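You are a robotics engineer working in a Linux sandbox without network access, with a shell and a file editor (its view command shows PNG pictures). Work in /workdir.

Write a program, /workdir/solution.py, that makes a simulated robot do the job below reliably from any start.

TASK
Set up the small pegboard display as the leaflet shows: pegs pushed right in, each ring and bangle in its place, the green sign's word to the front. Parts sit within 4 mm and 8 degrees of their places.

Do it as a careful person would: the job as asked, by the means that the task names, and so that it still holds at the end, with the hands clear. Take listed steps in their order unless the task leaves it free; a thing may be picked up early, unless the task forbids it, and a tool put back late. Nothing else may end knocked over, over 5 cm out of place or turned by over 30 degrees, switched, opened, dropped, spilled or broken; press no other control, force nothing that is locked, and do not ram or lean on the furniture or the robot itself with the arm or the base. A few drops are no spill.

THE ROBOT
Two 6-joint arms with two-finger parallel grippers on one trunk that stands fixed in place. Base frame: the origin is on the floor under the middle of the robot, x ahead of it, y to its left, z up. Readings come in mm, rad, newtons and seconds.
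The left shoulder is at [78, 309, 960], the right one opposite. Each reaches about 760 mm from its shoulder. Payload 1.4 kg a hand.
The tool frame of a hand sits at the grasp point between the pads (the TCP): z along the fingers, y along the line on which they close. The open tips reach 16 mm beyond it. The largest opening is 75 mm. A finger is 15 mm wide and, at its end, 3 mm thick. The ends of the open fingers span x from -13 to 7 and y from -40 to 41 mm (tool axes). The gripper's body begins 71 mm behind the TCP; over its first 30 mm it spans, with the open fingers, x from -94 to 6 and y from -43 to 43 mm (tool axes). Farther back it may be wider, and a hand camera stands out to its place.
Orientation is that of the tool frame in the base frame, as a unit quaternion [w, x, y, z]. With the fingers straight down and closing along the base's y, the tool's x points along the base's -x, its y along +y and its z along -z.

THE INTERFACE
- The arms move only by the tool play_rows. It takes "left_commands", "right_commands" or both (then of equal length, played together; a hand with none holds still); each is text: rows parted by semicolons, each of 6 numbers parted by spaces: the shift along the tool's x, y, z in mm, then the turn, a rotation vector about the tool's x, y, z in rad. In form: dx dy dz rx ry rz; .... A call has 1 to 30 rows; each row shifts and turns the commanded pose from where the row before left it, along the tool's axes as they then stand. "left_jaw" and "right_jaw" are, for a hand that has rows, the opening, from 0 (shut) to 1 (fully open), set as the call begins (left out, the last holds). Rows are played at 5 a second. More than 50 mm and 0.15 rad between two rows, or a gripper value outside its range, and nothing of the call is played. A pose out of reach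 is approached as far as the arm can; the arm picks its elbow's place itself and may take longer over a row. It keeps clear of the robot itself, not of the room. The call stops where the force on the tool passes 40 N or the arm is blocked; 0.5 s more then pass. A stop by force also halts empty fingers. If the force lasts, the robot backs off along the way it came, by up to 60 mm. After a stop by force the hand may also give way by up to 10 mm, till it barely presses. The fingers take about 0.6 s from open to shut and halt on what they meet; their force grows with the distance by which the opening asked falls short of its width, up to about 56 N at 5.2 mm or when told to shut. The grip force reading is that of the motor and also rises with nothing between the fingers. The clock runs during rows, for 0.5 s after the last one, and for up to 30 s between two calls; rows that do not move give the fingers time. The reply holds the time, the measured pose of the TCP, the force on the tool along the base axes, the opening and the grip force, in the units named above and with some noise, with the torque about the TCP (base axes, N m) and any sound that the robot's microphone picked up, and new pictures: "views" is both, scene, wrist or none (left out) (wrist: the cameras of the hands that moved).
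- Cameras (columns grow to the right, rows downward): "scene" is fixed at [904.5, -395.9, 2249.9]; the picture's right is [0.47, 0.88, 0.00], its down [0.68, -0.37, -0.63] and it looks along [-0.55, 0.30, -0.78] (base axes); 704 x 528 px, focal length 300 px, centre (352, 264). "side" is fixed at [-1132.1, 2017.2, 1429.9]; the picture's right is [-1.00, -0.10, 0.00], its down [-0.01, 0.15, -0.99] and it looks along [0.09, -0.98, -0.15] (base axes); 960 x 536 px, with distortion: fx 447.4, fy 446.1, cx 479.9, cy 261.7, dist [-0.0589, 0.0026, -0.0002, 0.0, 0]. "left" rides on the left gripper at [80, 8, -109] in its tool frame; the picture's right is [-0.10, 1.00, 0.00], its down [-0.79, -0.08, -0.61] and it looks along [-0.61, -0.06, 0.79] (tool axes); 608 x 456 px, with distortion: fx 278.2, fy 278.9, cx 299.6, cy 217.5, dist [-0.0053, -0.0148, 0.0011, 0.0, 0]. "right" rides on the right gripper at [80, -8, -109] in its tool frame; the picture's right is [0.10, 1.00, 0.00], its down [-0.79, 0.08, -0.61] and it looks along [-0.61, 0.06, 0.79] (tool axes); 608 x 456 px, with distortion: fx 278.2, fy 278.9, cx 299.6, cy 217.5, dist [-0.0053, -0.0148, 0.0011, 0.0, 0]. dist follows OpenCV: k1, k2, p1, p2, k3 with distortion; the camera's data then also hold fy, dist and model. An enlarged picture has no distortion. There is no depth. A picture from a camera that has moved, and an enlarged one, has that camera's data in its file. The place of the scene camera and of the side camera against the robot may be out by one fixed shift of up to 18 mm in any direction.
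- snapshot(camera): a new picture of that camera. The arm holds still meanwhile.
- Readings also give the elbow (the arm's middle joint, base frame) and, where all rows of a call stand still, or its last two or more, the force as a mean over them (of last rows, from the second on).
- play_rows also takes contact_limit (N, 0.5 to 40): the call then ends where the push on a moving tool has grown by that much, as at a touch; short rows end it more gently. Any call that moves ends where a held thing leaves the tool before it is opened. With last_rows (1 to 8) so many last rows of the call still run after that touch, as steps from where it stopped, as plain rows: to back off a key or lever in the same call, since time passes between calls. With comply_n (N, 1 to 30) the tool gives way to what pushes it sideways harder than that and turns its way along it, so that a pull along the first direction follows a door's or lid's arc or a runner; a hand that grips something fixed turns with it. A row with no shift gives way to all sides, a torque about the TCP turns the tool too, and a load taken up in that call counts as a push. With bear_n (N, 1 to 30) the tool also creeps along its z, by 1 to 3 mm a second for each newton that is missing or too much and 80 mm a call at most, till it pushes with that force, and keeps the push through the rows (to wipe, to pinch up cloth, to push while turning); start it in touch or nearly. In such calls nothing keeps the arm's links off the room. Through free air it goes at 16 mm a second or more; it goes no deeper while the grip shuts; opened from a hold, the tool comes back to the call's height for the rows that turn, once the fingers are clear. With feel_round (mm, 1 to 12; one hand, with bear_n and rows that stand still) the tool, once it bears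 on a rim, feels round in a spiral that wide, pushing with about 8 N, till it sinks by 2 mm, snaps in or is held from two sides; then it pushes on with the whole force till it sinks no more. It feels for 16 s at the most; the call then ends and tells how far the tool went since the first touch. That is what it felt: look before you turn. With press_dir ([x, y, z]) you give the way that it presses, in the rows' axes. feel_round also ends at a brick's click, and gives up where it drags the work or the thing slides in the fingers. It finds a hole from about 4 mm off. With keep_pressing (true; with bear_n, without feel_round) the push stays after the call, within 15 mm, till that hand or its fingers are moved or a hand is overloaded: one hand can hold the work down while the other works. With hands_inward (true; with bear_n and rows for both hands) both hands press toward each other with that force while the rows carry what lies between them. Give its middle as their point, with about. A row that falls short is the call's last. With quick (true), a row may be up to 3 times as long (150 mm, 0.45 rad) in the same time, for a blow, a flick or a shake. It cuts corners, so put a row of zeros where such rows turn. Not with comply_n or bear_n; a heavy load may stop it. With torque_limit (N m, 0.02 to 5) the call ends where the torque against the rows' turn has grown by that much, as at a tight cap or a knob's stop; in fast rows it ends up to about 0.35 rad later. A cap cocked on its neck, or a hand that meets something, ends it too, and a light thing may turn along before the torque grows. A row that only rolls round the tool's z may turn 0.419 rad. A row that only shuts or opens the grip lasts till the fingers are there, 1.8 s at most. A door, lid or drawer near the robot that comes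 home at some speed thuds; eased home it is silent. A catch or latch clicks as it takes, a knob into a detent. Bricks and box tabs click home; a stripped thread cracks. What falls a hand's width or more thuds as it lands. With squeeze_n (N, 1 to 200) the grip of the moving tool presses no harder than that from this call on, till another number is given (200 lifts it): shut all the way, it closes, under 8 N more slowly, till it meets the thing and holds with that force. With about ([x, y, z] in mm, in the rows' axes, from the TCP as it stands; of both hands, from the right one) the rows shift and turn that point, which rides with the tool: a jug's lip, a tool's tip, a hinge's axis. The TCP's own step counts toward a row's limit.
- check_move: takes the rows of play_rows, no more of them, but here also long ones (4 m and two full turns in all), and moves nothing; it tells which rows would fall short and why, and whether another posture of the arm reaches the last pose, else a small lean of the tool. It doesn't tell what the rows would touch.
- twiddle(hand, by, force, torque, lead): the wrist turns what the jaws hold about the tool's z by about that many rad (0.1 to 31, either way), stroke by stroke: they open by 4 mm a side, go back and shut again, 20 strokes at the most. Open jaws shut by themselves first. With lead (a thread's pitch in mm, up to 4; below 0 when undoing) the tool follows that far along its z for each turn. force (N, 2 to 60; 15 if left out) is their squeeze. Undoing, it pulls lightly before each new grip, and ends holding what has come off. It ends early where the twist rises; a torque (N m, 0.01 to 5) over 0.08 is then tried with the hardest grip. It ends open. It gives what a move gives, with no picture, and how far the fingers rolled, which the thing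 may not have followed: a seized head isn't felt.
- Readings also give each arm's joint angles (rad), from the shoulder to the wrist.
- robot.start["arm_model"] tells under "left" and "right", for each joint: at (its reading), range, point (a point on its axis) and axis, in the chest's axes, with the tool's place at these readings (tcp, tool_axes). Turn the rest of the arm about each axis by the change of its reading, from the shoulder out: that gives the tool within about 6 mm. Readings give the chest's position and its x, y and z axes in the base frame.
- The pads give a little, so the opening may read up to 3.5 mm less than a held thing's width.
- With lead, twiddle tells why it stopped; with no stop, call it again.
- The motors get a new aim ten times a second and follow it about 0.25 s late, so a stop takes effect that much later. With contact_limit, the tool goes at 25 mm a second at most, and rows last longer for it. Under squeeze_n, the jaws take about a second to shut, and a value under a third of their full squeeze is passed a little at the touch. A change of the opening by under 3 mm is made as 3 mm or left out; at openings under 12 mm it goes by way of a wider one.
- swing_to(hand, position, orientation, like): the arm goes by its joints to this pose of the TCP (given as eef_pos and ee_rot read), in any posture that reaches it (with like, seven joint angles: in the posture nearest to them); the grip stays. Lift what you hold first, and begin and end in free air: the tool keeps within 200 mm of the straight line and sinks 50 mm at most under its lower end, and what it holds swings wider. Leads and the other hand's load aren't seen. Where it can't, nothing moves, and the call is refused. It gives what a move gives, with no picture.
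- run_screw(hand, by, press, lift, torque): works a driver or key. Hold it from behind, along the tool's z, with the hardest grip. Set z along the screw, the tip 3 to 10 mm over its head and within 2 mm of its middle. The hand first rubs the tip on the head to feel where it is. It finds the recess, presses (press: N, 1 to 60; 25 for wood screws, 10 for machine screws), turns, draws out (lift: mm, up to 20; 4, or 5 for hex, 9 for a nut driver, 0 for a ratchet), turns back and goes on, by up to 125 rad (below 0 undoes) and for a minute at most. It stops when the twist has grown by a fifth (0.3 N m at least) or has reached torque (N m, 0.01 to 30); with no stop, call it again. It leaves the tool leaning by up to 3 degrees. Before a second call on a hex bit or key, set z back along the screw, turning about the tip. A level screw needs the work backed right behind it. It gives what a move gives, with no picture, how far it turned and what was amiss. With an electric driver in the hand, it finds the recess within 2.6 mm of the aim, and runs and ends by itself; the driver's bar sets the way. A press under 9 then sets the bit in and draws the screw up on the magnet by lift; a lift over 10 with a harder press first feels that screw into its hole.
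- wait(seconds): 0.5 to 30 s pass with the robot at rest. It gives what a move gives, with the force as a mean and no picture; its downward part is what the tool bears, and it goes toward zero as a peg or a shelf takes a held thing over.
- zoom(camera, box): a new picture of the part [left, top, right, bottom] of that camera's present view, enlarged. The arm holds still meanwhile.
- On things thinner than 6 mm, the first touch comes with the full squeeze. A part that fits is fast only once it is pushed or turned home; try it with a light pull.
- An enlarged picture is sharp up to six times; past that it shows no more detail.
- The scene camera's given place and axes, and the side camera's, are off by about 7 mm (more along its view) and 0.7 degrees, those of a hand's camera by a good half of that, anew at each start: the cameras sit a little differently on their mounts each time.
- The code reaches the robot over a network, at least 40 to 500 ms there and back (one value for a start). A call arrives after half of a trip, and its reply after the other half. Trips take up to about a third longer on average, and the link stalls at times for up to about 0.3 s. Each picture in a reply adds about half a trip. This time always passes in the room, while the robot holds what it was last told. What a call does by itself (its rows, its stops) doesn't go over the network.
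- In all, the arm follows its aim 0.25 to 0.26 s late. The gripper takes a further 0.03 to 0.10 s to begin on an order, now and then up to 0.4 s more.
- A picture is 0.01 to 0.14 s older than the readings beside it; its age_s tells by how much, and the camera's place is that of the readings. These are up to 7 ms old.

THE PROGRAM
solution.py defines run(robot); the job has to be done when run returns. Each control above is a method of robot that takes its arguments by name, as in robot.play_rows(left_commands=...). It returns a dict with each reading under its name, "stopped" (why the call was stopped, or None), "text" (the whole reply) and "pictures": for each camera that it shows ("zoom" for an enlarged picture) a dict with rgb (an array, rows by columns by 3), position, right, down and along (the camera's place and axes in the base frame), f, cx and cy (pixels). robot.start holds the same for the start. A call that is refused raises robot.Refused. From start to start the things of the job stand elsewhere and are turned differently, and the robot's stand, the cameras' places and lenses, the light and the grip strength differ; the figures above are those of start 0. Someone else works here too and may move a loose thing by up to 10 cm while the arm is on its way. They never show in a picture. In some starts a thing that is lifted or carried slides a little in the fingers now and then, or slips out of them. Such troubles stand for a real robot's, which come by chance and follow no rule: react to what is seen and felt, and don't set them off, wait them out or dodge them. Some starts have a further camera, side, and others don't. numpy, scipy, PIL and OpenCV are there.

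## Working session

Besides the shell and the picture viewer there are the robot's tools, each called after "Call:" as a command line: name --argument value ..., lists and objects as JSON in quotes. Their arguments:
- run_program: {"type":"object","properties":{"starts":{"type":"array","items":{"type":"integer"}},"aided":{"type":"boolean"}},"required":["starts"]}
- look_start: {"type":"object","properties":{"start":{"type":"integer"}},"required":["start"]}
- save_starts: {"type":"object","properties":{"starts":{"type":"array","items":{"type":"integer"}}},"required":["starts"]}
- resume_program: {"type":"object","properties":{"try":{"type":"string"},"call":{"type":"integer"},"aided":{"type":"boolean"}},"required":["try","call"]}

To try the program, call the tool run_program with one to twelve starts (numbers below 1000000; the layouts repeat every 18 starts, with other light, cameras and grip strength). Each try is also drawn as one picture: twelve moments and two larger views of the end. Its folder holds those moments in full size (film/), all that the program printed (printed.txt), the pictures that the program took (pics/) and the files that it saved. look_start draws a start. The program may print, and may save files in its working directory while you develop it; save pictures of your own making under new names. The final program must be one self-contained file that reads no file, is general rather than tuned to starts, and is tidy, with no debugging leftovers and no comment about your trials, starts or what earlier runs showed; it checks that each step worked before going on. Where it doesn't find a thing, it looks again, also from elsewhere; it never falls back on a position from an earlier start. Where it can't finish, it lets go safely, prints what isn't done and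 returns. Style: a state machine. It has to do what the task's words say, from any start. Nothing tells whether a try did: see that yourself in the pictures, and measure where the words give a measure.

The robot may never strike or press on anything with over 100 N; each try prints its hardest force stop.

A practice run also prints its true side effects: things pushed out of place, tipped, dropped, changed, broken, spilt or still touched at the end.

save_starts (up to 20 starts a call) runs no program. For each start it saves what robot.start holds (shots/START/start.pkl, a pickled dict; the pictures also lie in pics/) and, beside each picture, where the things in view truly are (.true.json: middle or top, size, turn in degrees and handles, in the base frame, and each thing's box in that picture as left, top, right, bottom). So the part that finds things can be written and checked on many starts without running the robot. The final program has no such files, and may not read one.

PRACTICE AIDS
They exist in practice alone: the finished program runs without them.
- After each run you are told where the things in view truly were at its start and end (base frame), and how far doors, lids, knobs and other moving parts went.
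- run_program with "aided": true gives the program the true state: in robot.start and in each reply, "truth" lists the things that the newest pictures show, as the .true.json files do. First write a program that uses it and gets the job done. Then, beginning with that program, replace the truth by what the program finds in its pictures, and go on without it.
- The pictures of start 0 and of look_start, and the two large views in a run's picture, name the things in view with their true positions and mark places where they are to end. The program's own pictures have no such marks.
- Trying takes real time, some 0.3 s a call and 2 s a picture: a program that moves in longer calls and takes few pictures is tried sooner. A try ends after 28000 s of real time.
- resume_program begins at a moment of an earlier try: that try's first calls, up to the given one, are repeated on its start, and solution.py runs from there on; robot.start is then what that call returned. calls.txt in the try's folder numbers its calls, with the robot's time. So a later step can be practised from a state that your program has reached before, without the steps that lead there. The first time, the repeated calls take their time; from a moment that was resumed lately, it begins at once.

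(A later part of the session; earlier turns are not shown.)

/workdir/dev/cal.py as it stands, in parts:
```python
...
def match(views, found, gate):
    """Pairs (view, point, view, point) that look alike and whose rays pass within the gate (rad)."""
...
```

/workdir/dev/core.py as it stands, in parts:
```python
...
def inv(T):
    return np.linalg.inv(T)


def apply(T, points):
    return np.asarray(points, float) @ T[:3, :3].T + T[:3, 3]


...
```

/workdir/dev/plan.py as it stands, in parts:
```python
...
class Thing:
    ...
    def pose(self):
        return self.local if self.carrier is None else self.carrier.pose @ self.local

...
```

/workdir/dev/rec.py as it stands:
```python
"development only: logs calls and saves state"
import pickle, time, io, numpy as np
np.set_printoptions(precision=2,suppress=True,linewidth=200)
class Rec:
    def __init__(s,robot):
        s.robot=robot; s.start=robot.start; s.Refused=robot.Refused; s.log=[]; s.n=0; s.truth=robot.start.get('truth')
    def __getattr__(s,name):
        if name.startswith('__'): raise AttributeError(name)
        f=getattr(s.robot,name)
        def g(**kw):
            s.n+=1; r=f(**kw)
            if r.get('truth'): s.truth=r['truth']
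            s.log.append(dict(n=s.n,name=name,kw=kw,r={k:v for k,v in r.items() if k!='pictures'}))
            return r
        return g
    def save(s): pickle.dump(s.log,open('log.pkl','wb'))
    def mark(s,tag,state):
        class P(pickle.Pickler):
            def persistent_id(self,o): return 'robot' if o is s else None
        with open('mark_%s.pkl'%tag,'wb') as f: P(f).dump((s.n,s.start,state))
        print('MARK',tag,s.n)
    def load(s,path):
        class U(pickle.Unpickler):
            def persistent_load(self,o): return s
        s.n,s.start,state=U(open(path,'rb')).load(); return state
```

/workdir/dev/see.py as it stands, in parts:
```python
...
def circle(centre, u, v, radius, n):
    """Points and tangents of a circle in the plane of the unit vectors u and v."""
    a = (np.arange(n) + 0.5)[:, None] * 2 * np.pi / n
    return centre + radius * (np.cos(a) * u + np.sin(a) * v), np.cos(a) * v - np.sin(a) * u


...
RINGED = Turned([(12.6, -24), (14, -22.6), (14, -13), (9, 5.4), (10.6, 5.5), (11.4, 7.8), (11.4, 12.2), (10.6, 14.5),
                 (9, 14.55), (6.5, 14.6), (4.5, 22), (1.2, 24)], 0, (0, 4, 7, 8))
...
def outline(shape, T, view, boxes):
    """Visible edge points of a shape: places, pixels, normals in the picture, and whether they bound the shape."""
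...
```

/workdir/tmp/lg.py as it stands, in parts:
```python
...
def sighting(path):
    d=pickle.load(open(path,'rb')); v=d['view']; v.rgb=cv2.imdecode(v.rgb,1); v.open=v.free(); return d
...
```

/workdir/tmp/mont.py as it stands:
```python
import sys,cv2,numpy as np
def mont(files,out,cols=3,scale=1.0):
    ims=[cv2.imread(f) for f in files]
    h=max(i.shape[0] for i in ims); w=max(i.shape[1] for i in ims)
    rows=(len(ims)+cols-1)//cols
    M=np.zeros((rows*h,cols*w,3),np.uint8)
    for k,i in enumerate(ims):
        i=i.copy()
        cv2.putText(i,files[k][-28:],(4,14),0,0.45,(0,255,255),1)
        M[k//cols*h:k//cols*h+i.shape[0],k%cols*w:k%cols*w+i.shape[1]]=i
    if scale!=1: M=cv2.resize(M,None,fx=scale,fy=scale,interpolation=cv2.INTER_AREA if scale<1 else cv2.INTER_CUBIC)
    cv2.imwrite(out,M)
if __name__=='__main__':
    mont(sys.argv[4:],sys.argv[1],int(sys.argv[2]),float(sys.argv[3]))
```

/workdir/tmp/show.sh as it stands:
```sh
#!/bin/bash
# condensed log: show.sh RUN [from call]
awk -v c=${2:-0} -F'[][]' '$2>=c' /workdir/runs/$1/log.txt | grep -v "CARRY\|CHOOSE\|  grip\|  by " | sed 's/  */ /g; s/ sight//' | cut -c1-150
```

View /workdir/tmp/m.jpg

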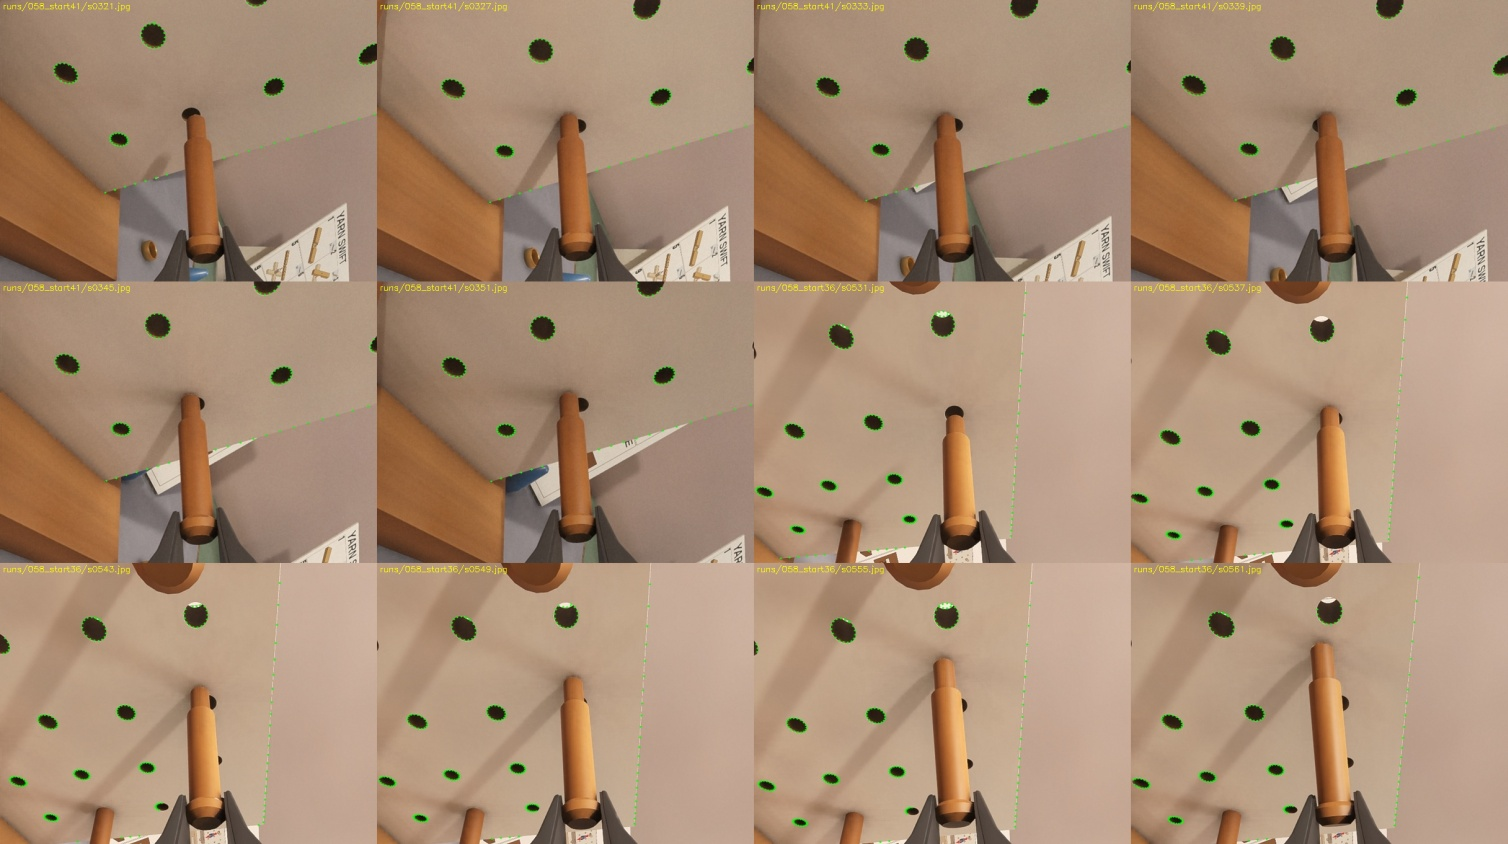

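```bash
cd /workdir; grep -B3 "ring is off" runs/058_start38/log.txt runs/058_start43/log.txt | grep "sight ring" | cut -c1-140; n=$(grep "PICK sign" runs/058_start38/log.txt | head -1 | tr -d '[' | cut -d']' -f1); bash tmp/show.sh 058_start38 $n | cut -c1-120 | head -48; grep "misfit" runs/058_start38/log.txt | tail -4
```

```text
runs/058_start38/log.txt-[619]   sight ring   sup 0.92 n 88 d [0.2 0.2 0.3] [-5.4  5.5  0. ] err [ 0.8  1.6 -0.5]
runs/058_start38/log.txt-[734]   sight ring   sup 0.86 n 108 d [ 0.1 -0.1 -0.4] [ 6.1 -5.2  0. ] err [ 1.6  1.3 -1.6]
runs/058_start38/log.txt-[774]   sight ring   sup 0.92 n 101 d [ 1.  -0.1 -0.8] [4.5 4.6 0. ] err [ 1.3  0.9 -1.2]
runs/058_start43/log.txt-[657]   sight ring   sup 0.85 n 104 d [ 0.1 -0.1 -0.2] [8.  3.4 0.1] err [ 2.1  1.3 -0.9]
runs/058_start43/log.txt-[696]   sight ring   sup 0.84 n 101 d [ 0.3  0.  -0.1] [1.9 8.3 0. ] err [ 2.5  0.6 -0.9]
[1053] board sup 0.93 n 40 d [-0.9 1. -0. ] [ 0. -0.2 -0. ] err [ 0.8 1.5 -2.2]
[1053] purple sup 0.77 n 209 d [-2. 0.9 -1.1] [ 1.2 -5.8 -0.7] err [-1.6 0.9 -2.3]
[1053] misfit 2.5 mm 5.9 deg [-1.71 1.35 -1.14]
[1053] PICK sign 1783s
[1058] sign sup 0.85 n 101 d [ 0.1 -0. -0.3] [-0. -0.1 -0.5] 
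[1061] sign sup 0.69 n 80 d [ 1. 0.6 -0. ] [ 0.1 -0.1 0.2] 
[1066] settle 0.44 in 4
[1071] sign held sup 0.64 n 73 d [-0.3 1.4 -1. ] [-0.4 0.5 0.4] 
[1071] PLACE sign 1801s
[1075] board sup 0.86 n 70 d [0.4 0.5 0.4] [ 0. -0.1 -0. ] err [ 1.2 1.9 -1.8]
[1075] sign held sup 0.80 n 289 d [4.1 0.5 0.3] [-0.8 -1. 0.4] 
[1078] board sup 0.85 n 61 d [ 0.3 -0. 0.1] [ 0.1 0. -0.1] err [ 1.4 1.9 -1.6]
[1078] sign held sup 0.80 n 292 d [-0.3 -1.2 1.4] [ 1.7 -0.4 -0.3] 
[1080] board FAILED sup 0.00 n 0 d [0. 0. 0.] [0. 0. 0.] err [ 1.4 1.9 -1.6]
[1080] sign held sup 0.63 n 75 d [-2.1 0.4 0.4] [-0.5 0.8 0.1] 
[1089] settle 0.99 in 9
[1091] board sup 0.85 n 62 d [0.4 0.3 0.1] [ 0.1 -0.2 -0. ] err [ 1.9 2.2 -1.5]
[1091] sign held sup 0.80 n 294 d [ 3.1 -1.2 0.1] [ 1.9 -0.3 -0.9] 
[1093] board FAILED sup 0.00 n 0 d [0. 0. 0.] [0. 0. 0.] err [ 1.9 2.2 -1.5]
[1093] sign held sup 0.60 n 75 d [-3. 0.7 0. ] [-1.6 0.4 1.1] 
[1102] settle 0.68 in 8
[1115] CHECK sign 1846s
[1117] board sup 0.85 n 27 d [ 0.8 1.1 -0.7] [-0.3 1.2 -0.3] err [ 2.7 3.2 -2.2]
[1117] sign sup 0.91 n 131 d [-2.7 3. -0.5] [ 0.2 -0.7 0.7] 
[1117] TROUBLE the sign is off by 4.1 mm and 1 degrees ['check']
[1117] misfit 4.1 mm 1.1 deg [-1.94 3.56 -0.56]
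[1117] RECOVER sign 1847s
[1117] PICK sign 1847s
[1122] sign sup 0.83 n 93 d [-0.9 -2.9 0.7] [-0.1 -0.5 -0.2] 
[1125] sign sup 0.60 n 80 d [-0.4 -2. -0.4] [ 0.1 0. -0.2] 
[1127] settle 0.46 in 1
[1132] sign held sup 0.60 n 73 d [-0.1 0.5 0.2] [ 1.1 0.1 -0.1] 
[1132] PLACE sign 1861s
[1136] board sup 0.80 n 56 d [-1. -1.8 0.6] [-0. -0.3 -0. ] err [ 1.7 1.5 -1.7]
[1136] sign held sup 0.80 n 292 d [ 1.5 -0.7 -1.1] [-1.2 0.2 2.3] 
[1139] board sup 0.74 n 54 d [-1.4 -0.9 0. ] [-0. -0. -0.1] err [ 0.3 0.6 -1.6]
[1139] sign held sup 0.79 n 293 d [-1.3 -0.7 -0.3] [-0.8 -0. 1.2] 
[1141] board FAILED sup 1.00 n 6 d [ 0.1 0. -0.1] [-0. 0. 0.3] err [ 0.3 0.6 -1.7]
[1141] sign held sup 0.61 n 72 d [-0.5 0.1 1.3] [ 2.7 0.7 -2.5] 
[1156] settle 1.60 in 14
[1169] CHECK sign 1906s
[1171] board FAILED sup 0.88 n 16 d [ 0.7 -0.2 -0.1] [-0.1 0.3 0. ] err [ 1. 0.4 -1.8]
[1171] sign sup 0.91 n 136 d [-0.9 3.6 -1.2] [ 0.2 -0.5 -0.2] 
[1171] TROUBLE the sign is off by 3.9 mm and 1 degrees ['check']
[1171] misfit 3.9 mm 0.6 deg [-0.05 3.7 -1.21]
[1171] RECOVER sign 1907s
[1171] PICK sign 1907s
[1176] sign sup 0.83 n 90 d [-0.4 -1.1 0.3] [-0.2 0.1 0.5] 
[1117]   misfit 4.1 mm 1.1 deg [-1.94  3.56 -0.56]
[1171]   misfit 3.9 mm 0.6 deg [-0.05  3.7  -1.21]
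[1240]   misfit 4.0 mm 0.5 deg [-0.08  3.71 -1.42]
[1310]   misfit 3.0 mm 0.4 deg [-0.99  2.77 -0.74]
```

```bash
cd /workdir; r=runs/058_start38; q=runs/058_start43; python tmp/mont.py tmp/m.jpg 3 0.8 $r/s0619.jpg $r/s0734.jpg $q/s0657.jpg $r/s1078.jpg $r/s1080.jpg $r/s1117.jpg $r/s1053.jpg $r/s1071.jpg $r/s1310.jpg
```

```text
(no output)
```

View /workdir/tmp/m.jpg

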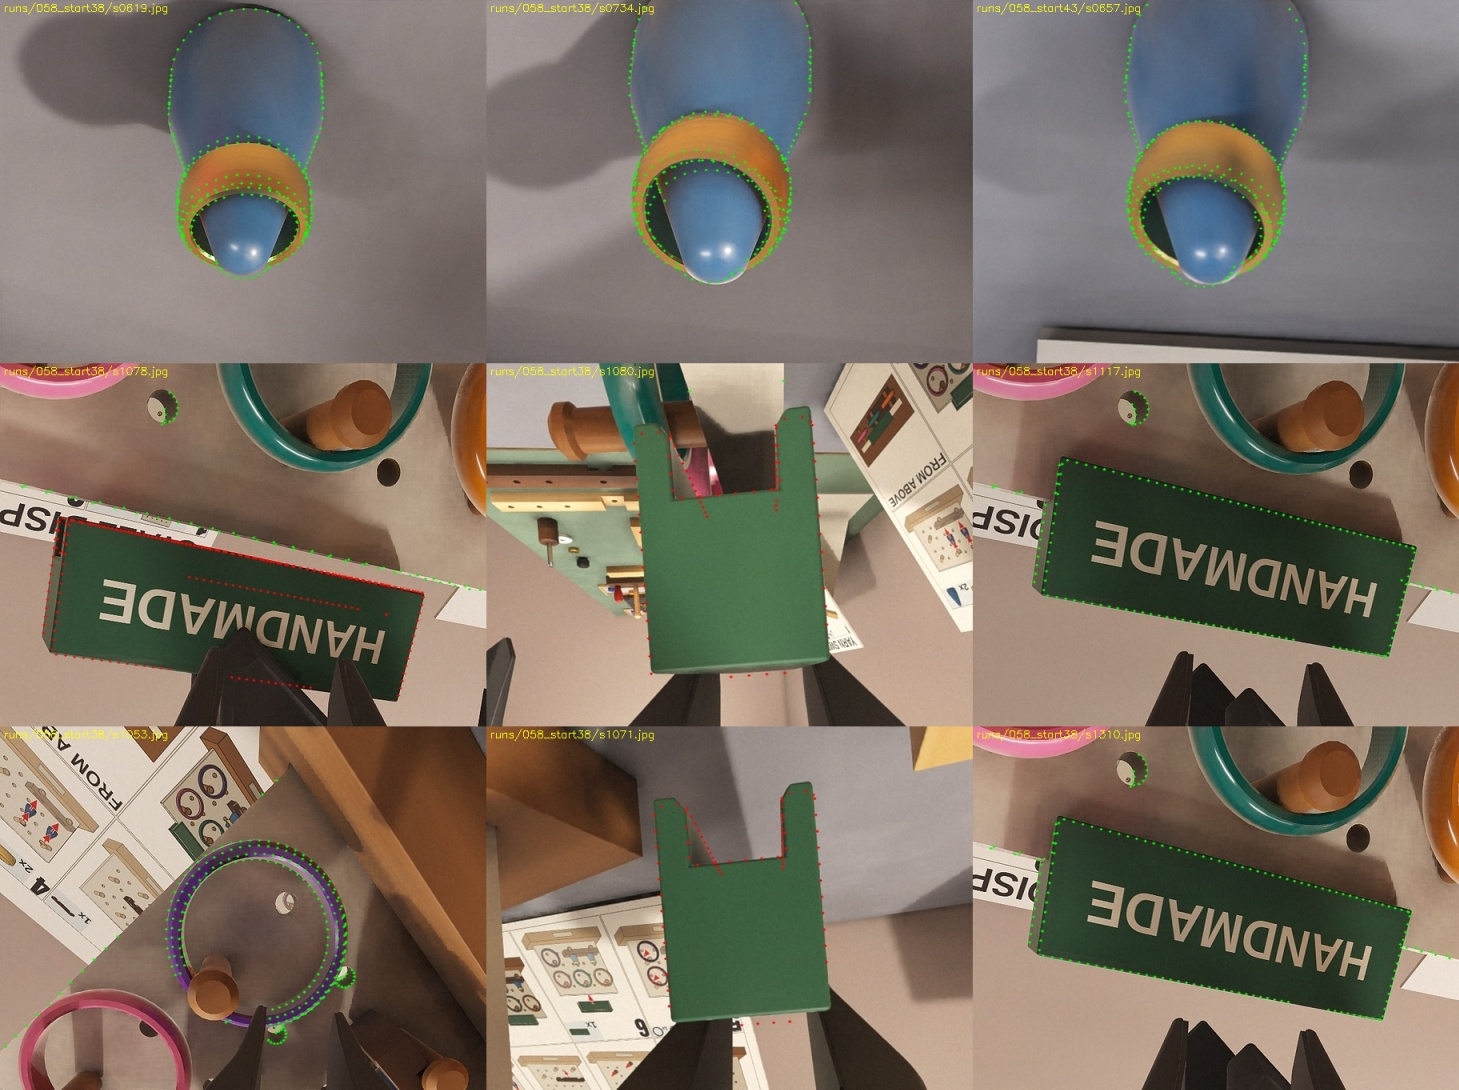

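```bash
cd /workdir; python - <<'E'
import re,glob,numpy as np
for f in sorted(glob.glob('runs/058_*/log.txt')):
    out=[]
    for l in open(f):
        m=re.match(r'\[(\d+)\]\s+sight (\w+) (held)?\s*(FAILED)? sup (\S+) n (\d+) d \[(.*?)\] \[(.*?)\]( err \[(.*?)\])?',l)
        if not m: continue
        d=np.array(m[7].split(),float); w=np.array(m[8].split(),float); e=np.array(m[10].split(),float) if m[10] else np.zeros(3)
        if m[2]!='sign' and not m[4] and (m[3] and (np.linalg.norm(d)>3.3 or np.linalg.norm(w)>5) or (np.linalg.norm(e)>4 and np.linalg.norm(e)<25 and m[2]!='board') or (not m[3] and np.linalg.norm(d)>5 and m[2]!='board')): out.append('%s %s%s s%s d%s w%s e%s'%(m[1],m[2],'H' if m[3] else '',m[5],d.round().astype(int),w.round().astype(int),e.round().astype(int)))
    print(f[5:16],len(out)); print('\n'.join('   '+re.sub(' +',' ',o) for o in out[:14]))
E
python - <<'E'
import json,glob
for f in glob.glob('/workdir/shots/*/pics/*.true.json'):
    for t in json.load(open(f))['things']:
        if t['name']=='header sign': print(t); raise SystemExit
E
cat tmp/lg.py
```

```text
058_start36 7
   215 foot s0.96 d[-7 2 0] w[0 0 1] e[ 3 2 -1]
   321 pegH s0.58 d[ 2 0 -2] w[0 2 0] e[ 0 -2 4]
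   569 pegH s0.48 d[0 0 0] w[0 1 0] e[ 12 -12 1]
   579 pegH s0.51 d[1 0 1] w[0 2 0] e[ 12 -12 1]
   589 pegH s0.49 d[1 0 0] w[0 1 0] e[ 11 -11 1]
   592 pegH s0.46 d[ 3 0 -1] w[0 4 0] e[10 -8 1]
   603 pegH s0.46 d[0 0 0] w[0 0 0] e[ 9 -8 1]
058_start37 3
   114 foot s0.96 d[0 5 0] w[0 0 0] e[0 3 0]
   140 foot s0.95 d[-8 3 0] w[0 0 1] e[1 0 0]
   162 pegH s0.69 d[-1 -2 3] w[0 0 1] e[ 2 -2 2]
058_start38 7
   94 boardH s0.91 d[ 1 3 -3] w[0 0 0] e[ 0 1 -1]
   129 foot s0.97 d[-8 5 0] w[0 0 1] e[ 2 2 -2]
   213 pegH s0.65 d[-4 0 1] w[0 0 0] e[ 3 -2 -4]
   217 pegH s0.81 d[ 4 -1 0] w[0 1 1] e[ 0 0 -1]
   563 shelfH s0.84 d[ 1 -2 -3] w[1 0 0] e[ 0 -2 1]
   948 tealH s0.84 d[-1 2 -4] w[4 0 0] e[1 1 2]
   994 pinkH s0.78 d[ 1 1 -5] w[-6 -1 2] e[-20 141 60]
058_start39 0

058_start40 0

058_start41 18
   80 foot s0.99 d[-1 4 -1] w[0 0 0] e[-1 4 -2]
   83 foot s0.95 d[0 0 1] w[0 0 0] e[-1 4 -1]
   94 foot s0.95 d[-2 2 -1] w[0 0 0] e[-2 4 -1]
   113 foot s0.97 d[ 4 -1 0] w[0 0 0] e[ 1 4 -1]
   154 foot s0.92 d[-8 4 0] w[0 0 1] e[ 1 2 -1]
   312 pegH s0.50 d[0 0 4] w[ 0 -3 0] e[ 4 -2 -1]
   315 pegH s0.89 d[0 0 1] w[0 0 0] e[ 5 -1 0]
   318 pegH s0.85 d[0 0 0] w[0 0 0] e[ 5 -1 -1]
   356 pegH s0.83 d[ 1 0 -1] w[0 1 0] e[ 4 -3 -1]
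   359 pegH s0.87 d[0 0 1] w[0 0 0] e[ 7 -1 -1]
   362 pegH s0.84 d[0 0 1] w[0 1 0] e[ 6 -1 0]
   401 pegH s0.81 d[0 0 0] w[0 0 0] e[ 5 -3 0]
   404 pegH s0.87 d[-1 0 1] w[0 0 0] e[ 8 -1 -1]
   407 pegH s0.85 d[0 0 0] w[0 0 0] e[ 8 -1 -1]
058_start42 0

058_start43 6
   130 foot s1.00 d[ 0 -2 -1] w[0 0 0] e[ 0 -4 -1]
   150 foot s0.99 d[2 6 0] w[0 0 0] e[ 1 3 -1]
   150 boardH s0.94 d[ 1 2 -3] w[0 0 0] e[ 0 1 -1]
   158 foot s0.92 d[0 0 0] w[0 0 0] e[ 2 3 -2]
   183 foot s0.92 d[-8 7 -1] w[0 0 1] e[ 2 3 -2]
   716 cone s0.99 d[-6 1 0] w[-1 0 -1] e[2 1 0]
"offline access to a run: job state at a mark and arm poses at calls"
import sys; sys.path.insert(0,'/workdir/dev')
from dbg import *
import os
def at(run,call):
    f='/workdir/runs/'+run
    m=max(int(x[:-4]) for x in os.listdir(f+'/marks') if int(x[:-4])<=call)
    j,state,E,start=unmark(f,m); return j,state,E,m
def replay(run,c0,c1):
    j,state,E,m=at(run,c0)
    for e in pickle.load(open('/workdir/runs/%s/log.pkl'%run,'rb')):
        if m<e['n']<=c1:
            if 'left_eef_pos' in e['r']:
                for a in j.arms: a.update(e['r'])
            if e['n']>=c0: yield e,j

def sighting(path):
    d=pickle.load(open(path,'rb')); v=d['view']; v.rgb=cv2.imdecode(v.rgb,1); v.open=v.free(); return d
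def views_of(run):
    f='/workdir/runs/'+run; log=pickle.load(open(f+'/log.pkl','rb')); pics=sorted(glob.glob(f+'/pics/*.json'),key=lambda p:int(os.path.basename(p).split('_')[0]))
    shots=[e for e in log if e['name'] in('zoom','snapshot')]; out={}
    for e,p in zip(shots,pics[-len(shots):]):
        for e2,j in replay(run,e['n']-1,e['n']): pass
        d=json.load(open(p)); d['rgb']=cv2.imread(p[:-4]+'png')[...,::-1]
        out[e['n']]=View(next(a for a in j.arms if a.name==e['kw']['camera']),d),j
    return out
```

```bash
cd /workdir; bash tmp/show.sh 058_start41 280 | cut -c1-120 | head -12; grep "grip" runs/058_start41/log.txt | head -12 | tr '\n' ' '; for s in 36 38 43; do grep -A8 "HAND_OVER peg" runs/058_start$s/log.txt | grep "sight" | sed 's/.*sup \(....\).*err/\1/; s/  */ /g' | paste - - - ; done; r=runs/058_start41; ls $r/s029*.jpg $r/s030*.jpg; python tmp/mont.py tmp/m.jpg 3 0.8 $(ls $r/s029*.jpg $r/s030*.jpg | tail -2) $r/s0312.jpg $r/s0315.jpg runs/058_start38/s0213.jpg runs/058_start36/s0321.jpg
```

```text
[281] peg sup 0.90 n 144 d [-0.2 -0.2 0.2] [-0. -0.1 -0.1] err [0.2 0.9 0.2]
[284] peg sup 0.77 n 189 d [ 1.1 -0.4 -0.8] [-0.1 -0.3 -0. ] err [ 1.3 0.5 -0.6]
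[289] settle 0.64 in 4
[294] peg held sup 0.74 n 141 d [ 1.1 0.5 -0.4] [ 0. -0.4 0.2] err [ 0.3 1.1 -0.4]
[294] HAND_OVER peg 1028s
[297] peg held sup 0.70 n 142 d [ 0.1 0.1 -0.2] [0. 0.1 0. ] err [1.8 0.8 0.3]
[301] peg held sup 0.71 n 195 d [ 0.5 -0.4 -0.9] [0.1 0.7 0.1] err [0.5 0.3 1.1]
[306] settle 0.56 in 4
[312] peg held sup 0.50 n 143 d [-0. 0.4 3.7] [ 0.3 -2.8 -0.2] err [ 4.2 -2. -0.7]
[312] PLACE peg 1063s
[315] board sup 0.93 n 113 d [ 0.5 0.9 -0.7] [0.1 0. 0.2] err [ 0.2 -0.4 0.3]
[315] peg held sup 0.89 n 141 d [-0.3 0. 0.7] [ 0. 0.1 -0. ] err [ 5.1 -0.9 -0.4]
[87]   grip right 61.2 [105]   grip left 17.9 [165]   grip right 8.6 [181]   grip left 16.4 [209]   grip left 0.0 [229]   grip right 8.5 [243]   grip left 16.4 [269]   grip left 0.0 [290]   grip right 8.5 [307]   grip left 16.4 [478]   grip left 0.0 0.81 [1. 0.2 0.7]	0.78 [0.4 0.4 1. ]	0.78 [0.5 0.7 1.1]
0.96 [-0.1 -0.2 -0.3]	0.89 [ 1.9 -0.9 1.5]	0.83 [-0.2 0.2 0.8]
0.78 [1.1 0.7 0.8]	1.00 [-0.4 -1.1 0.9]	0.86 [ 1.4 -0. 0.8]
0.81 [ 0.4 -0.6 1.2]	0.72 [ 0.6 -0.1 1.3]	0.95 [-1.1 -1.3 0.1]
0.90 [2. 0.5 0.9]	0.82 [0.8 0.6 1.1]	0.90 [0.4 0.2 0. ]
0.95 [ 0.5 0.1 -0.3]	0.92 [ 1. -0.4 1.1]	0.87 [0.6 0.1 0.6]
0.82 [1.3 1.3 0.9]	0.97 [-0.1 -0.3 -0.5]	
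0.96 [ 1.8 -0.5 0.6]	0.78 [ 0.4 -0. -0.3]	0.80 [-0.3 -0.3 -0.9]
0.99 [ 1.4 -1. -1.4]	0.65 [ 2.9 -2.4 -3.8]	0.81 [ 0.3 -0.5 -1. ]
0.88 [ 0.7 0.3 -0.3]	1.00 [ 1. -0.6 0.1]	0.88 [ 2.5 -1. 1. ]
0.67 [ 1.8 -0. -0.7]	0.70 [ 1.3 0.1 -1.1]	0.97 [ 0.2 -0.9 -0.1]
0.88 [ 2.2 -1. 0.5]	0.58 [ 1.9 -0.5 -0.9]	0.56 [ 2.2 0.1 -1.1]
0.91 [-0. -2.1 -0.2]	0.83 [2.8 0.1 0.5]	0.64 [ 1.5 -0.1 -1.2]
0.71 [ 2. 0. -0.6]	0.92 [ 0.6 -1. -0. ]	0.79 [2.1 0.2 0.8]
0.66 [ 1.9 0.1 -0.8]	0.70 [ 1.2 -0.9 -0.9]	0.84 [ 1.2 -0.4 -0.3]
0.98 [ 1.6 -0.6 0.8]	0.75 [-0.4 -0.5 -0.3]	0.81 [ 0.1 -0.5 -0.5]
1.00 [ 0.3 -1.5 -1. ]	0.91 [ 1.4 -0.5 0.6]	0.75 [-0.7 -0.2 -0.7]
0.80 [-0.5 -0.6 0.4]	1.00 [-0.1 -1.6 -0.9]	0.95 [ 1. -0.7 0.9]
0.77 [ 1.2 -1. -0.6]	0.78 [ 1.3 0.1 -0.3]	0.95 [-0.4 -1.2 -1.2]
0.96 [ 1.3 -1. 1. ]	0.77 [ 0.9 -0.7 -0.2]	0.79 [ 2.1 0.1 -0.2]
0.99 [ 1.4 -1.3 -1.2]	0.94 [ 1.3 -0.9 0.6]	0.75 [ 0.6 -1.2 -0.6]
0.79 [ 0.4 -0.9 -0.7]	0.99 [-0.4 -2.7 -1.2]	0.90 [ 0.6 -0.7 0.7]
0.77 [ 1.2 -0.7 -0.6]	0.79 [ 2.4 -0.5 -0.5]	0.98 [-0.4 -2.5 -1.3]
runs/058_start41/s0294.jpg
runs/058_start41/s0297.jpg
runs/058_start41/s0301.jpg
```

View /workdir/tmp/m.jpg

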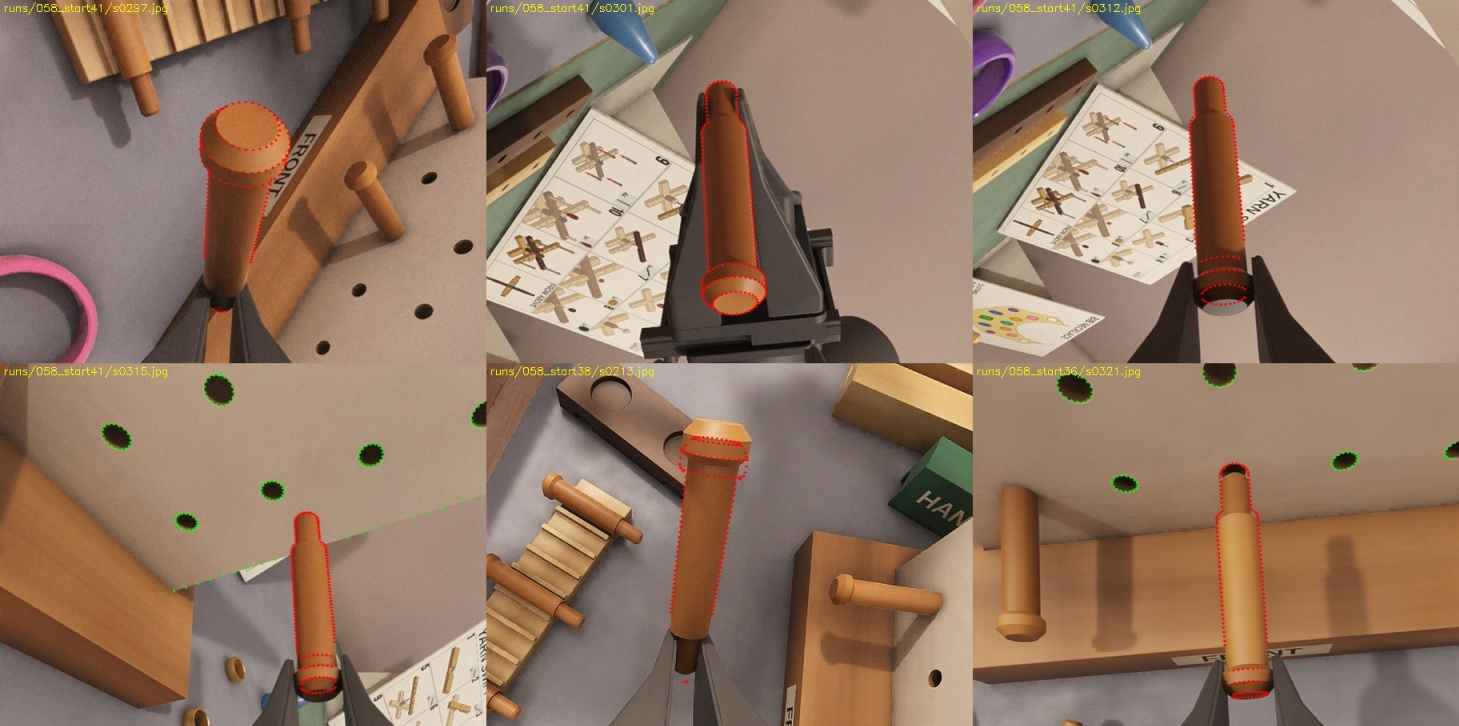

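```bash
cd /workdir
ls runs/058_*/sights/*.pkl | sed 's/.*_\([a-z]*\).pkl/\1/' | sort | uniq -c | tr '\n' ' '; du -sh runs/058_start38/sights; cat > tmp/bench.py <<'E'
"offline benchmark of fits on saved sightings"
from lg import *
import see,multiprocessing as mp
cv2.setNumThreads(1)
def load(p):
    d=sighting(p); a=list(d['args']); old=a[0]
    a[0]=RINGED if (d['kind']=='cone' and len(old.z)>8) else KINDS[d['kind']][0]
    d['shape'],d['colour'],d['start'],_,d['play'],d['reach'],d['screens'],d['frame']=a
    d['colour']=KINDS[d['kind']][1]; d['path']=p
    d['true']=None if not d['truth'] or d['E'] is None else apply(inv(d['E']),d['truth']['centre'])
    if d['true'] is not None and np.linalg.norm(d['true']-d['start'][:3,3])>20: d['true']=None
    return d
def overlay(d,poses,cols=((0,0,255),(0,255,0),(255,0,0)),label=''):
    v=d['view']; im=v.rgb[...,::-1].copy()
    for T,c in zip(poses,cols):
        for u in outline(d['shape'],T,v,d['screens'])[1]: cv2.circle(im,(int(u[0]*8),int(u[1]*8)),8,c,-1,cv2.LINE_AA,3)
    cv2.putText(im,d['path'].split('start')[1].replace('sights/','')[:-4]+' '+label,(4,16),0,.55,(0,255,255),1)
    return im
def sheet(ims,cols,out,scale=.62):
    ims=[cv2.resize(i,(int(608*scale),int(456*scale)),interpolation=cv2.INTER_AREA) for i in ims]; ims+=[ims[0]*0]*(-len(ims)%cols)
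    cv2.imwrite(out,np.vstack([np.hstack(ims[k:k+cols]) for k in range(0,len(ims),cols)]))
def pmap(f,xs):
    with mp.Pool(2) as p: return p.map(f,xs,4)
E
cat > tmp/b1.py <<'E'
from bench import *
def one(p):
    d=load(p); v=[d['view']]; T=d['start']
    def F(S,c,r): return see_fit(d['shape'],c,S,v,d['play'],r,d['screens'],S@inv(T)@d['frame'])
    near=F(T,None,2.0); wide=F(T,d['colour'],6.0); pol=F(wide.pose,None,1.0)
    e=[np.nan if d['true'] is None else np.linalg.norm(f.pose[:3,3]-d['true']) for f in (near,wide,pol)]
    return p,d['held'],near.seen,near.support,wide.support,pol.support,np.linalg.norm(near.pose[:3,3]-pol.pose[:3,3]),np.linalg.norm(T[:3,3]-pol.pose[:3,3]),*e
import dbg; see_fit=dbg._fit
for kind in sys.argv[1:]:
    t=time.time(); R=pmap(one,sorted(glob.glob('/workdir/runs/058_*/sights/*_%s.pkl'%kind))[::1 if kind!='board' else 3])
    for held in (False,True):
        A=np.array([r[2:] for r in R if r[1]==held and r[2]>=20])
        if len(A): print(kind,'held' if held else 'free',len(A),'blind',np.percentile(A[:,1],[2,10,50]),'colour',np.percentile(A[:,2],[2,10,50]),'err50/90',np.nanpercentile(A[:,6:],[50,90],axis=0).T.ravel(),'differ',(A[:,4]>1.5).sum())
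    for r in [r for r in R if r[6]>1.5 and r[2]>=20][:14]: print('  ',r[0].split('start')[1].replace('sights/',''),r[1]*1,np.array(r[2:]))
E
export OMP_NUM_THREADS=1 OPENBLAS_NUM_THREADS=1; cd tmp; time python b1.py peg
```

```text
    294 board      83 cone      34 foot      10 orange     213 peg       7 pink       6 purple      61 ring      42 shelf      34 sign       6 teal 128M	runs/058_start38/sights
peg free 64 blind [0.31 0.64 0.96] colour [0.25 0.62 0.92] err50/90 [1.53 2.76 1.5  2.5  1.58 2.62] differ 5
peg held 149 blind [0.4  0.8  0.95] colour [0.29 0.6  0.79] err50/90 [1.71 7.72 1.76 8.34 1.79 8.15] differ 15
   36/321_peg.pkl 1 [139.     0.93   0.58   0.83   3.58   4.     2.31   4.31   5.56]
   36/487_peg.pkl 0 [191.     0.32   0.87   1.     4.76   4.67   3.53   1.48   1.58]
   36/566_peg.pkl 1 [130.     0.34   0.29   0.35   2.92   2.83  18.23  16.94  16.87]
   36/569_peg.pkl 1 [130.     0.47   0.29   0.37   3.12   3.06  17.15  17.15  17.82]
   36/572_peg.pkl 1 [133.     0.44   0.32   0.34   2.62   2.8   16.63  16.7   16.92]
   36/576_peg.pkl 1 [134.     0.4    0.29   0.34   2.29   2.56  17.87  16.61  16.7 ]
   36/579_peg.pkl 1 [135.     0.51   0.34   0.37   3.21   3.87  16.62  16.45  16.87]
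   36/582_peg.pkl 1 [133.     0.43   0.34   0.36   3.58   3.54  17.6   15.68  15.67]
   36/586_peg.pkl 1 [133.     0.39   0.29   0.29   2.97   2.94  16.35  17.24  17.56]
   36/589_peg.pkl 1 [133.     0.53   0.31   0.38   2.52   2.44  16.83  14.68  14.95]
   36/592_peg.pkl 1 [134.     0.4    0.35   0.46   3.32   3.81  15.38  12.16  12.74]
   36/603_peg.pkl 1 [137.     0.45   0.37   0.47   1.59   1.59  12.5   12.65  13.03]
   37/162_peg.pkl 1 [190.     0.26   0.69   0.83   2.97   3.82   0.76   2.99   3.18]
   37/214_peg.pkl 0 [150.     0.3    0.01   0.29   2.15   1.86    nan    nan    nan]
real	0m8.723s
user	0m14.769s
sys	0m0.881s
```

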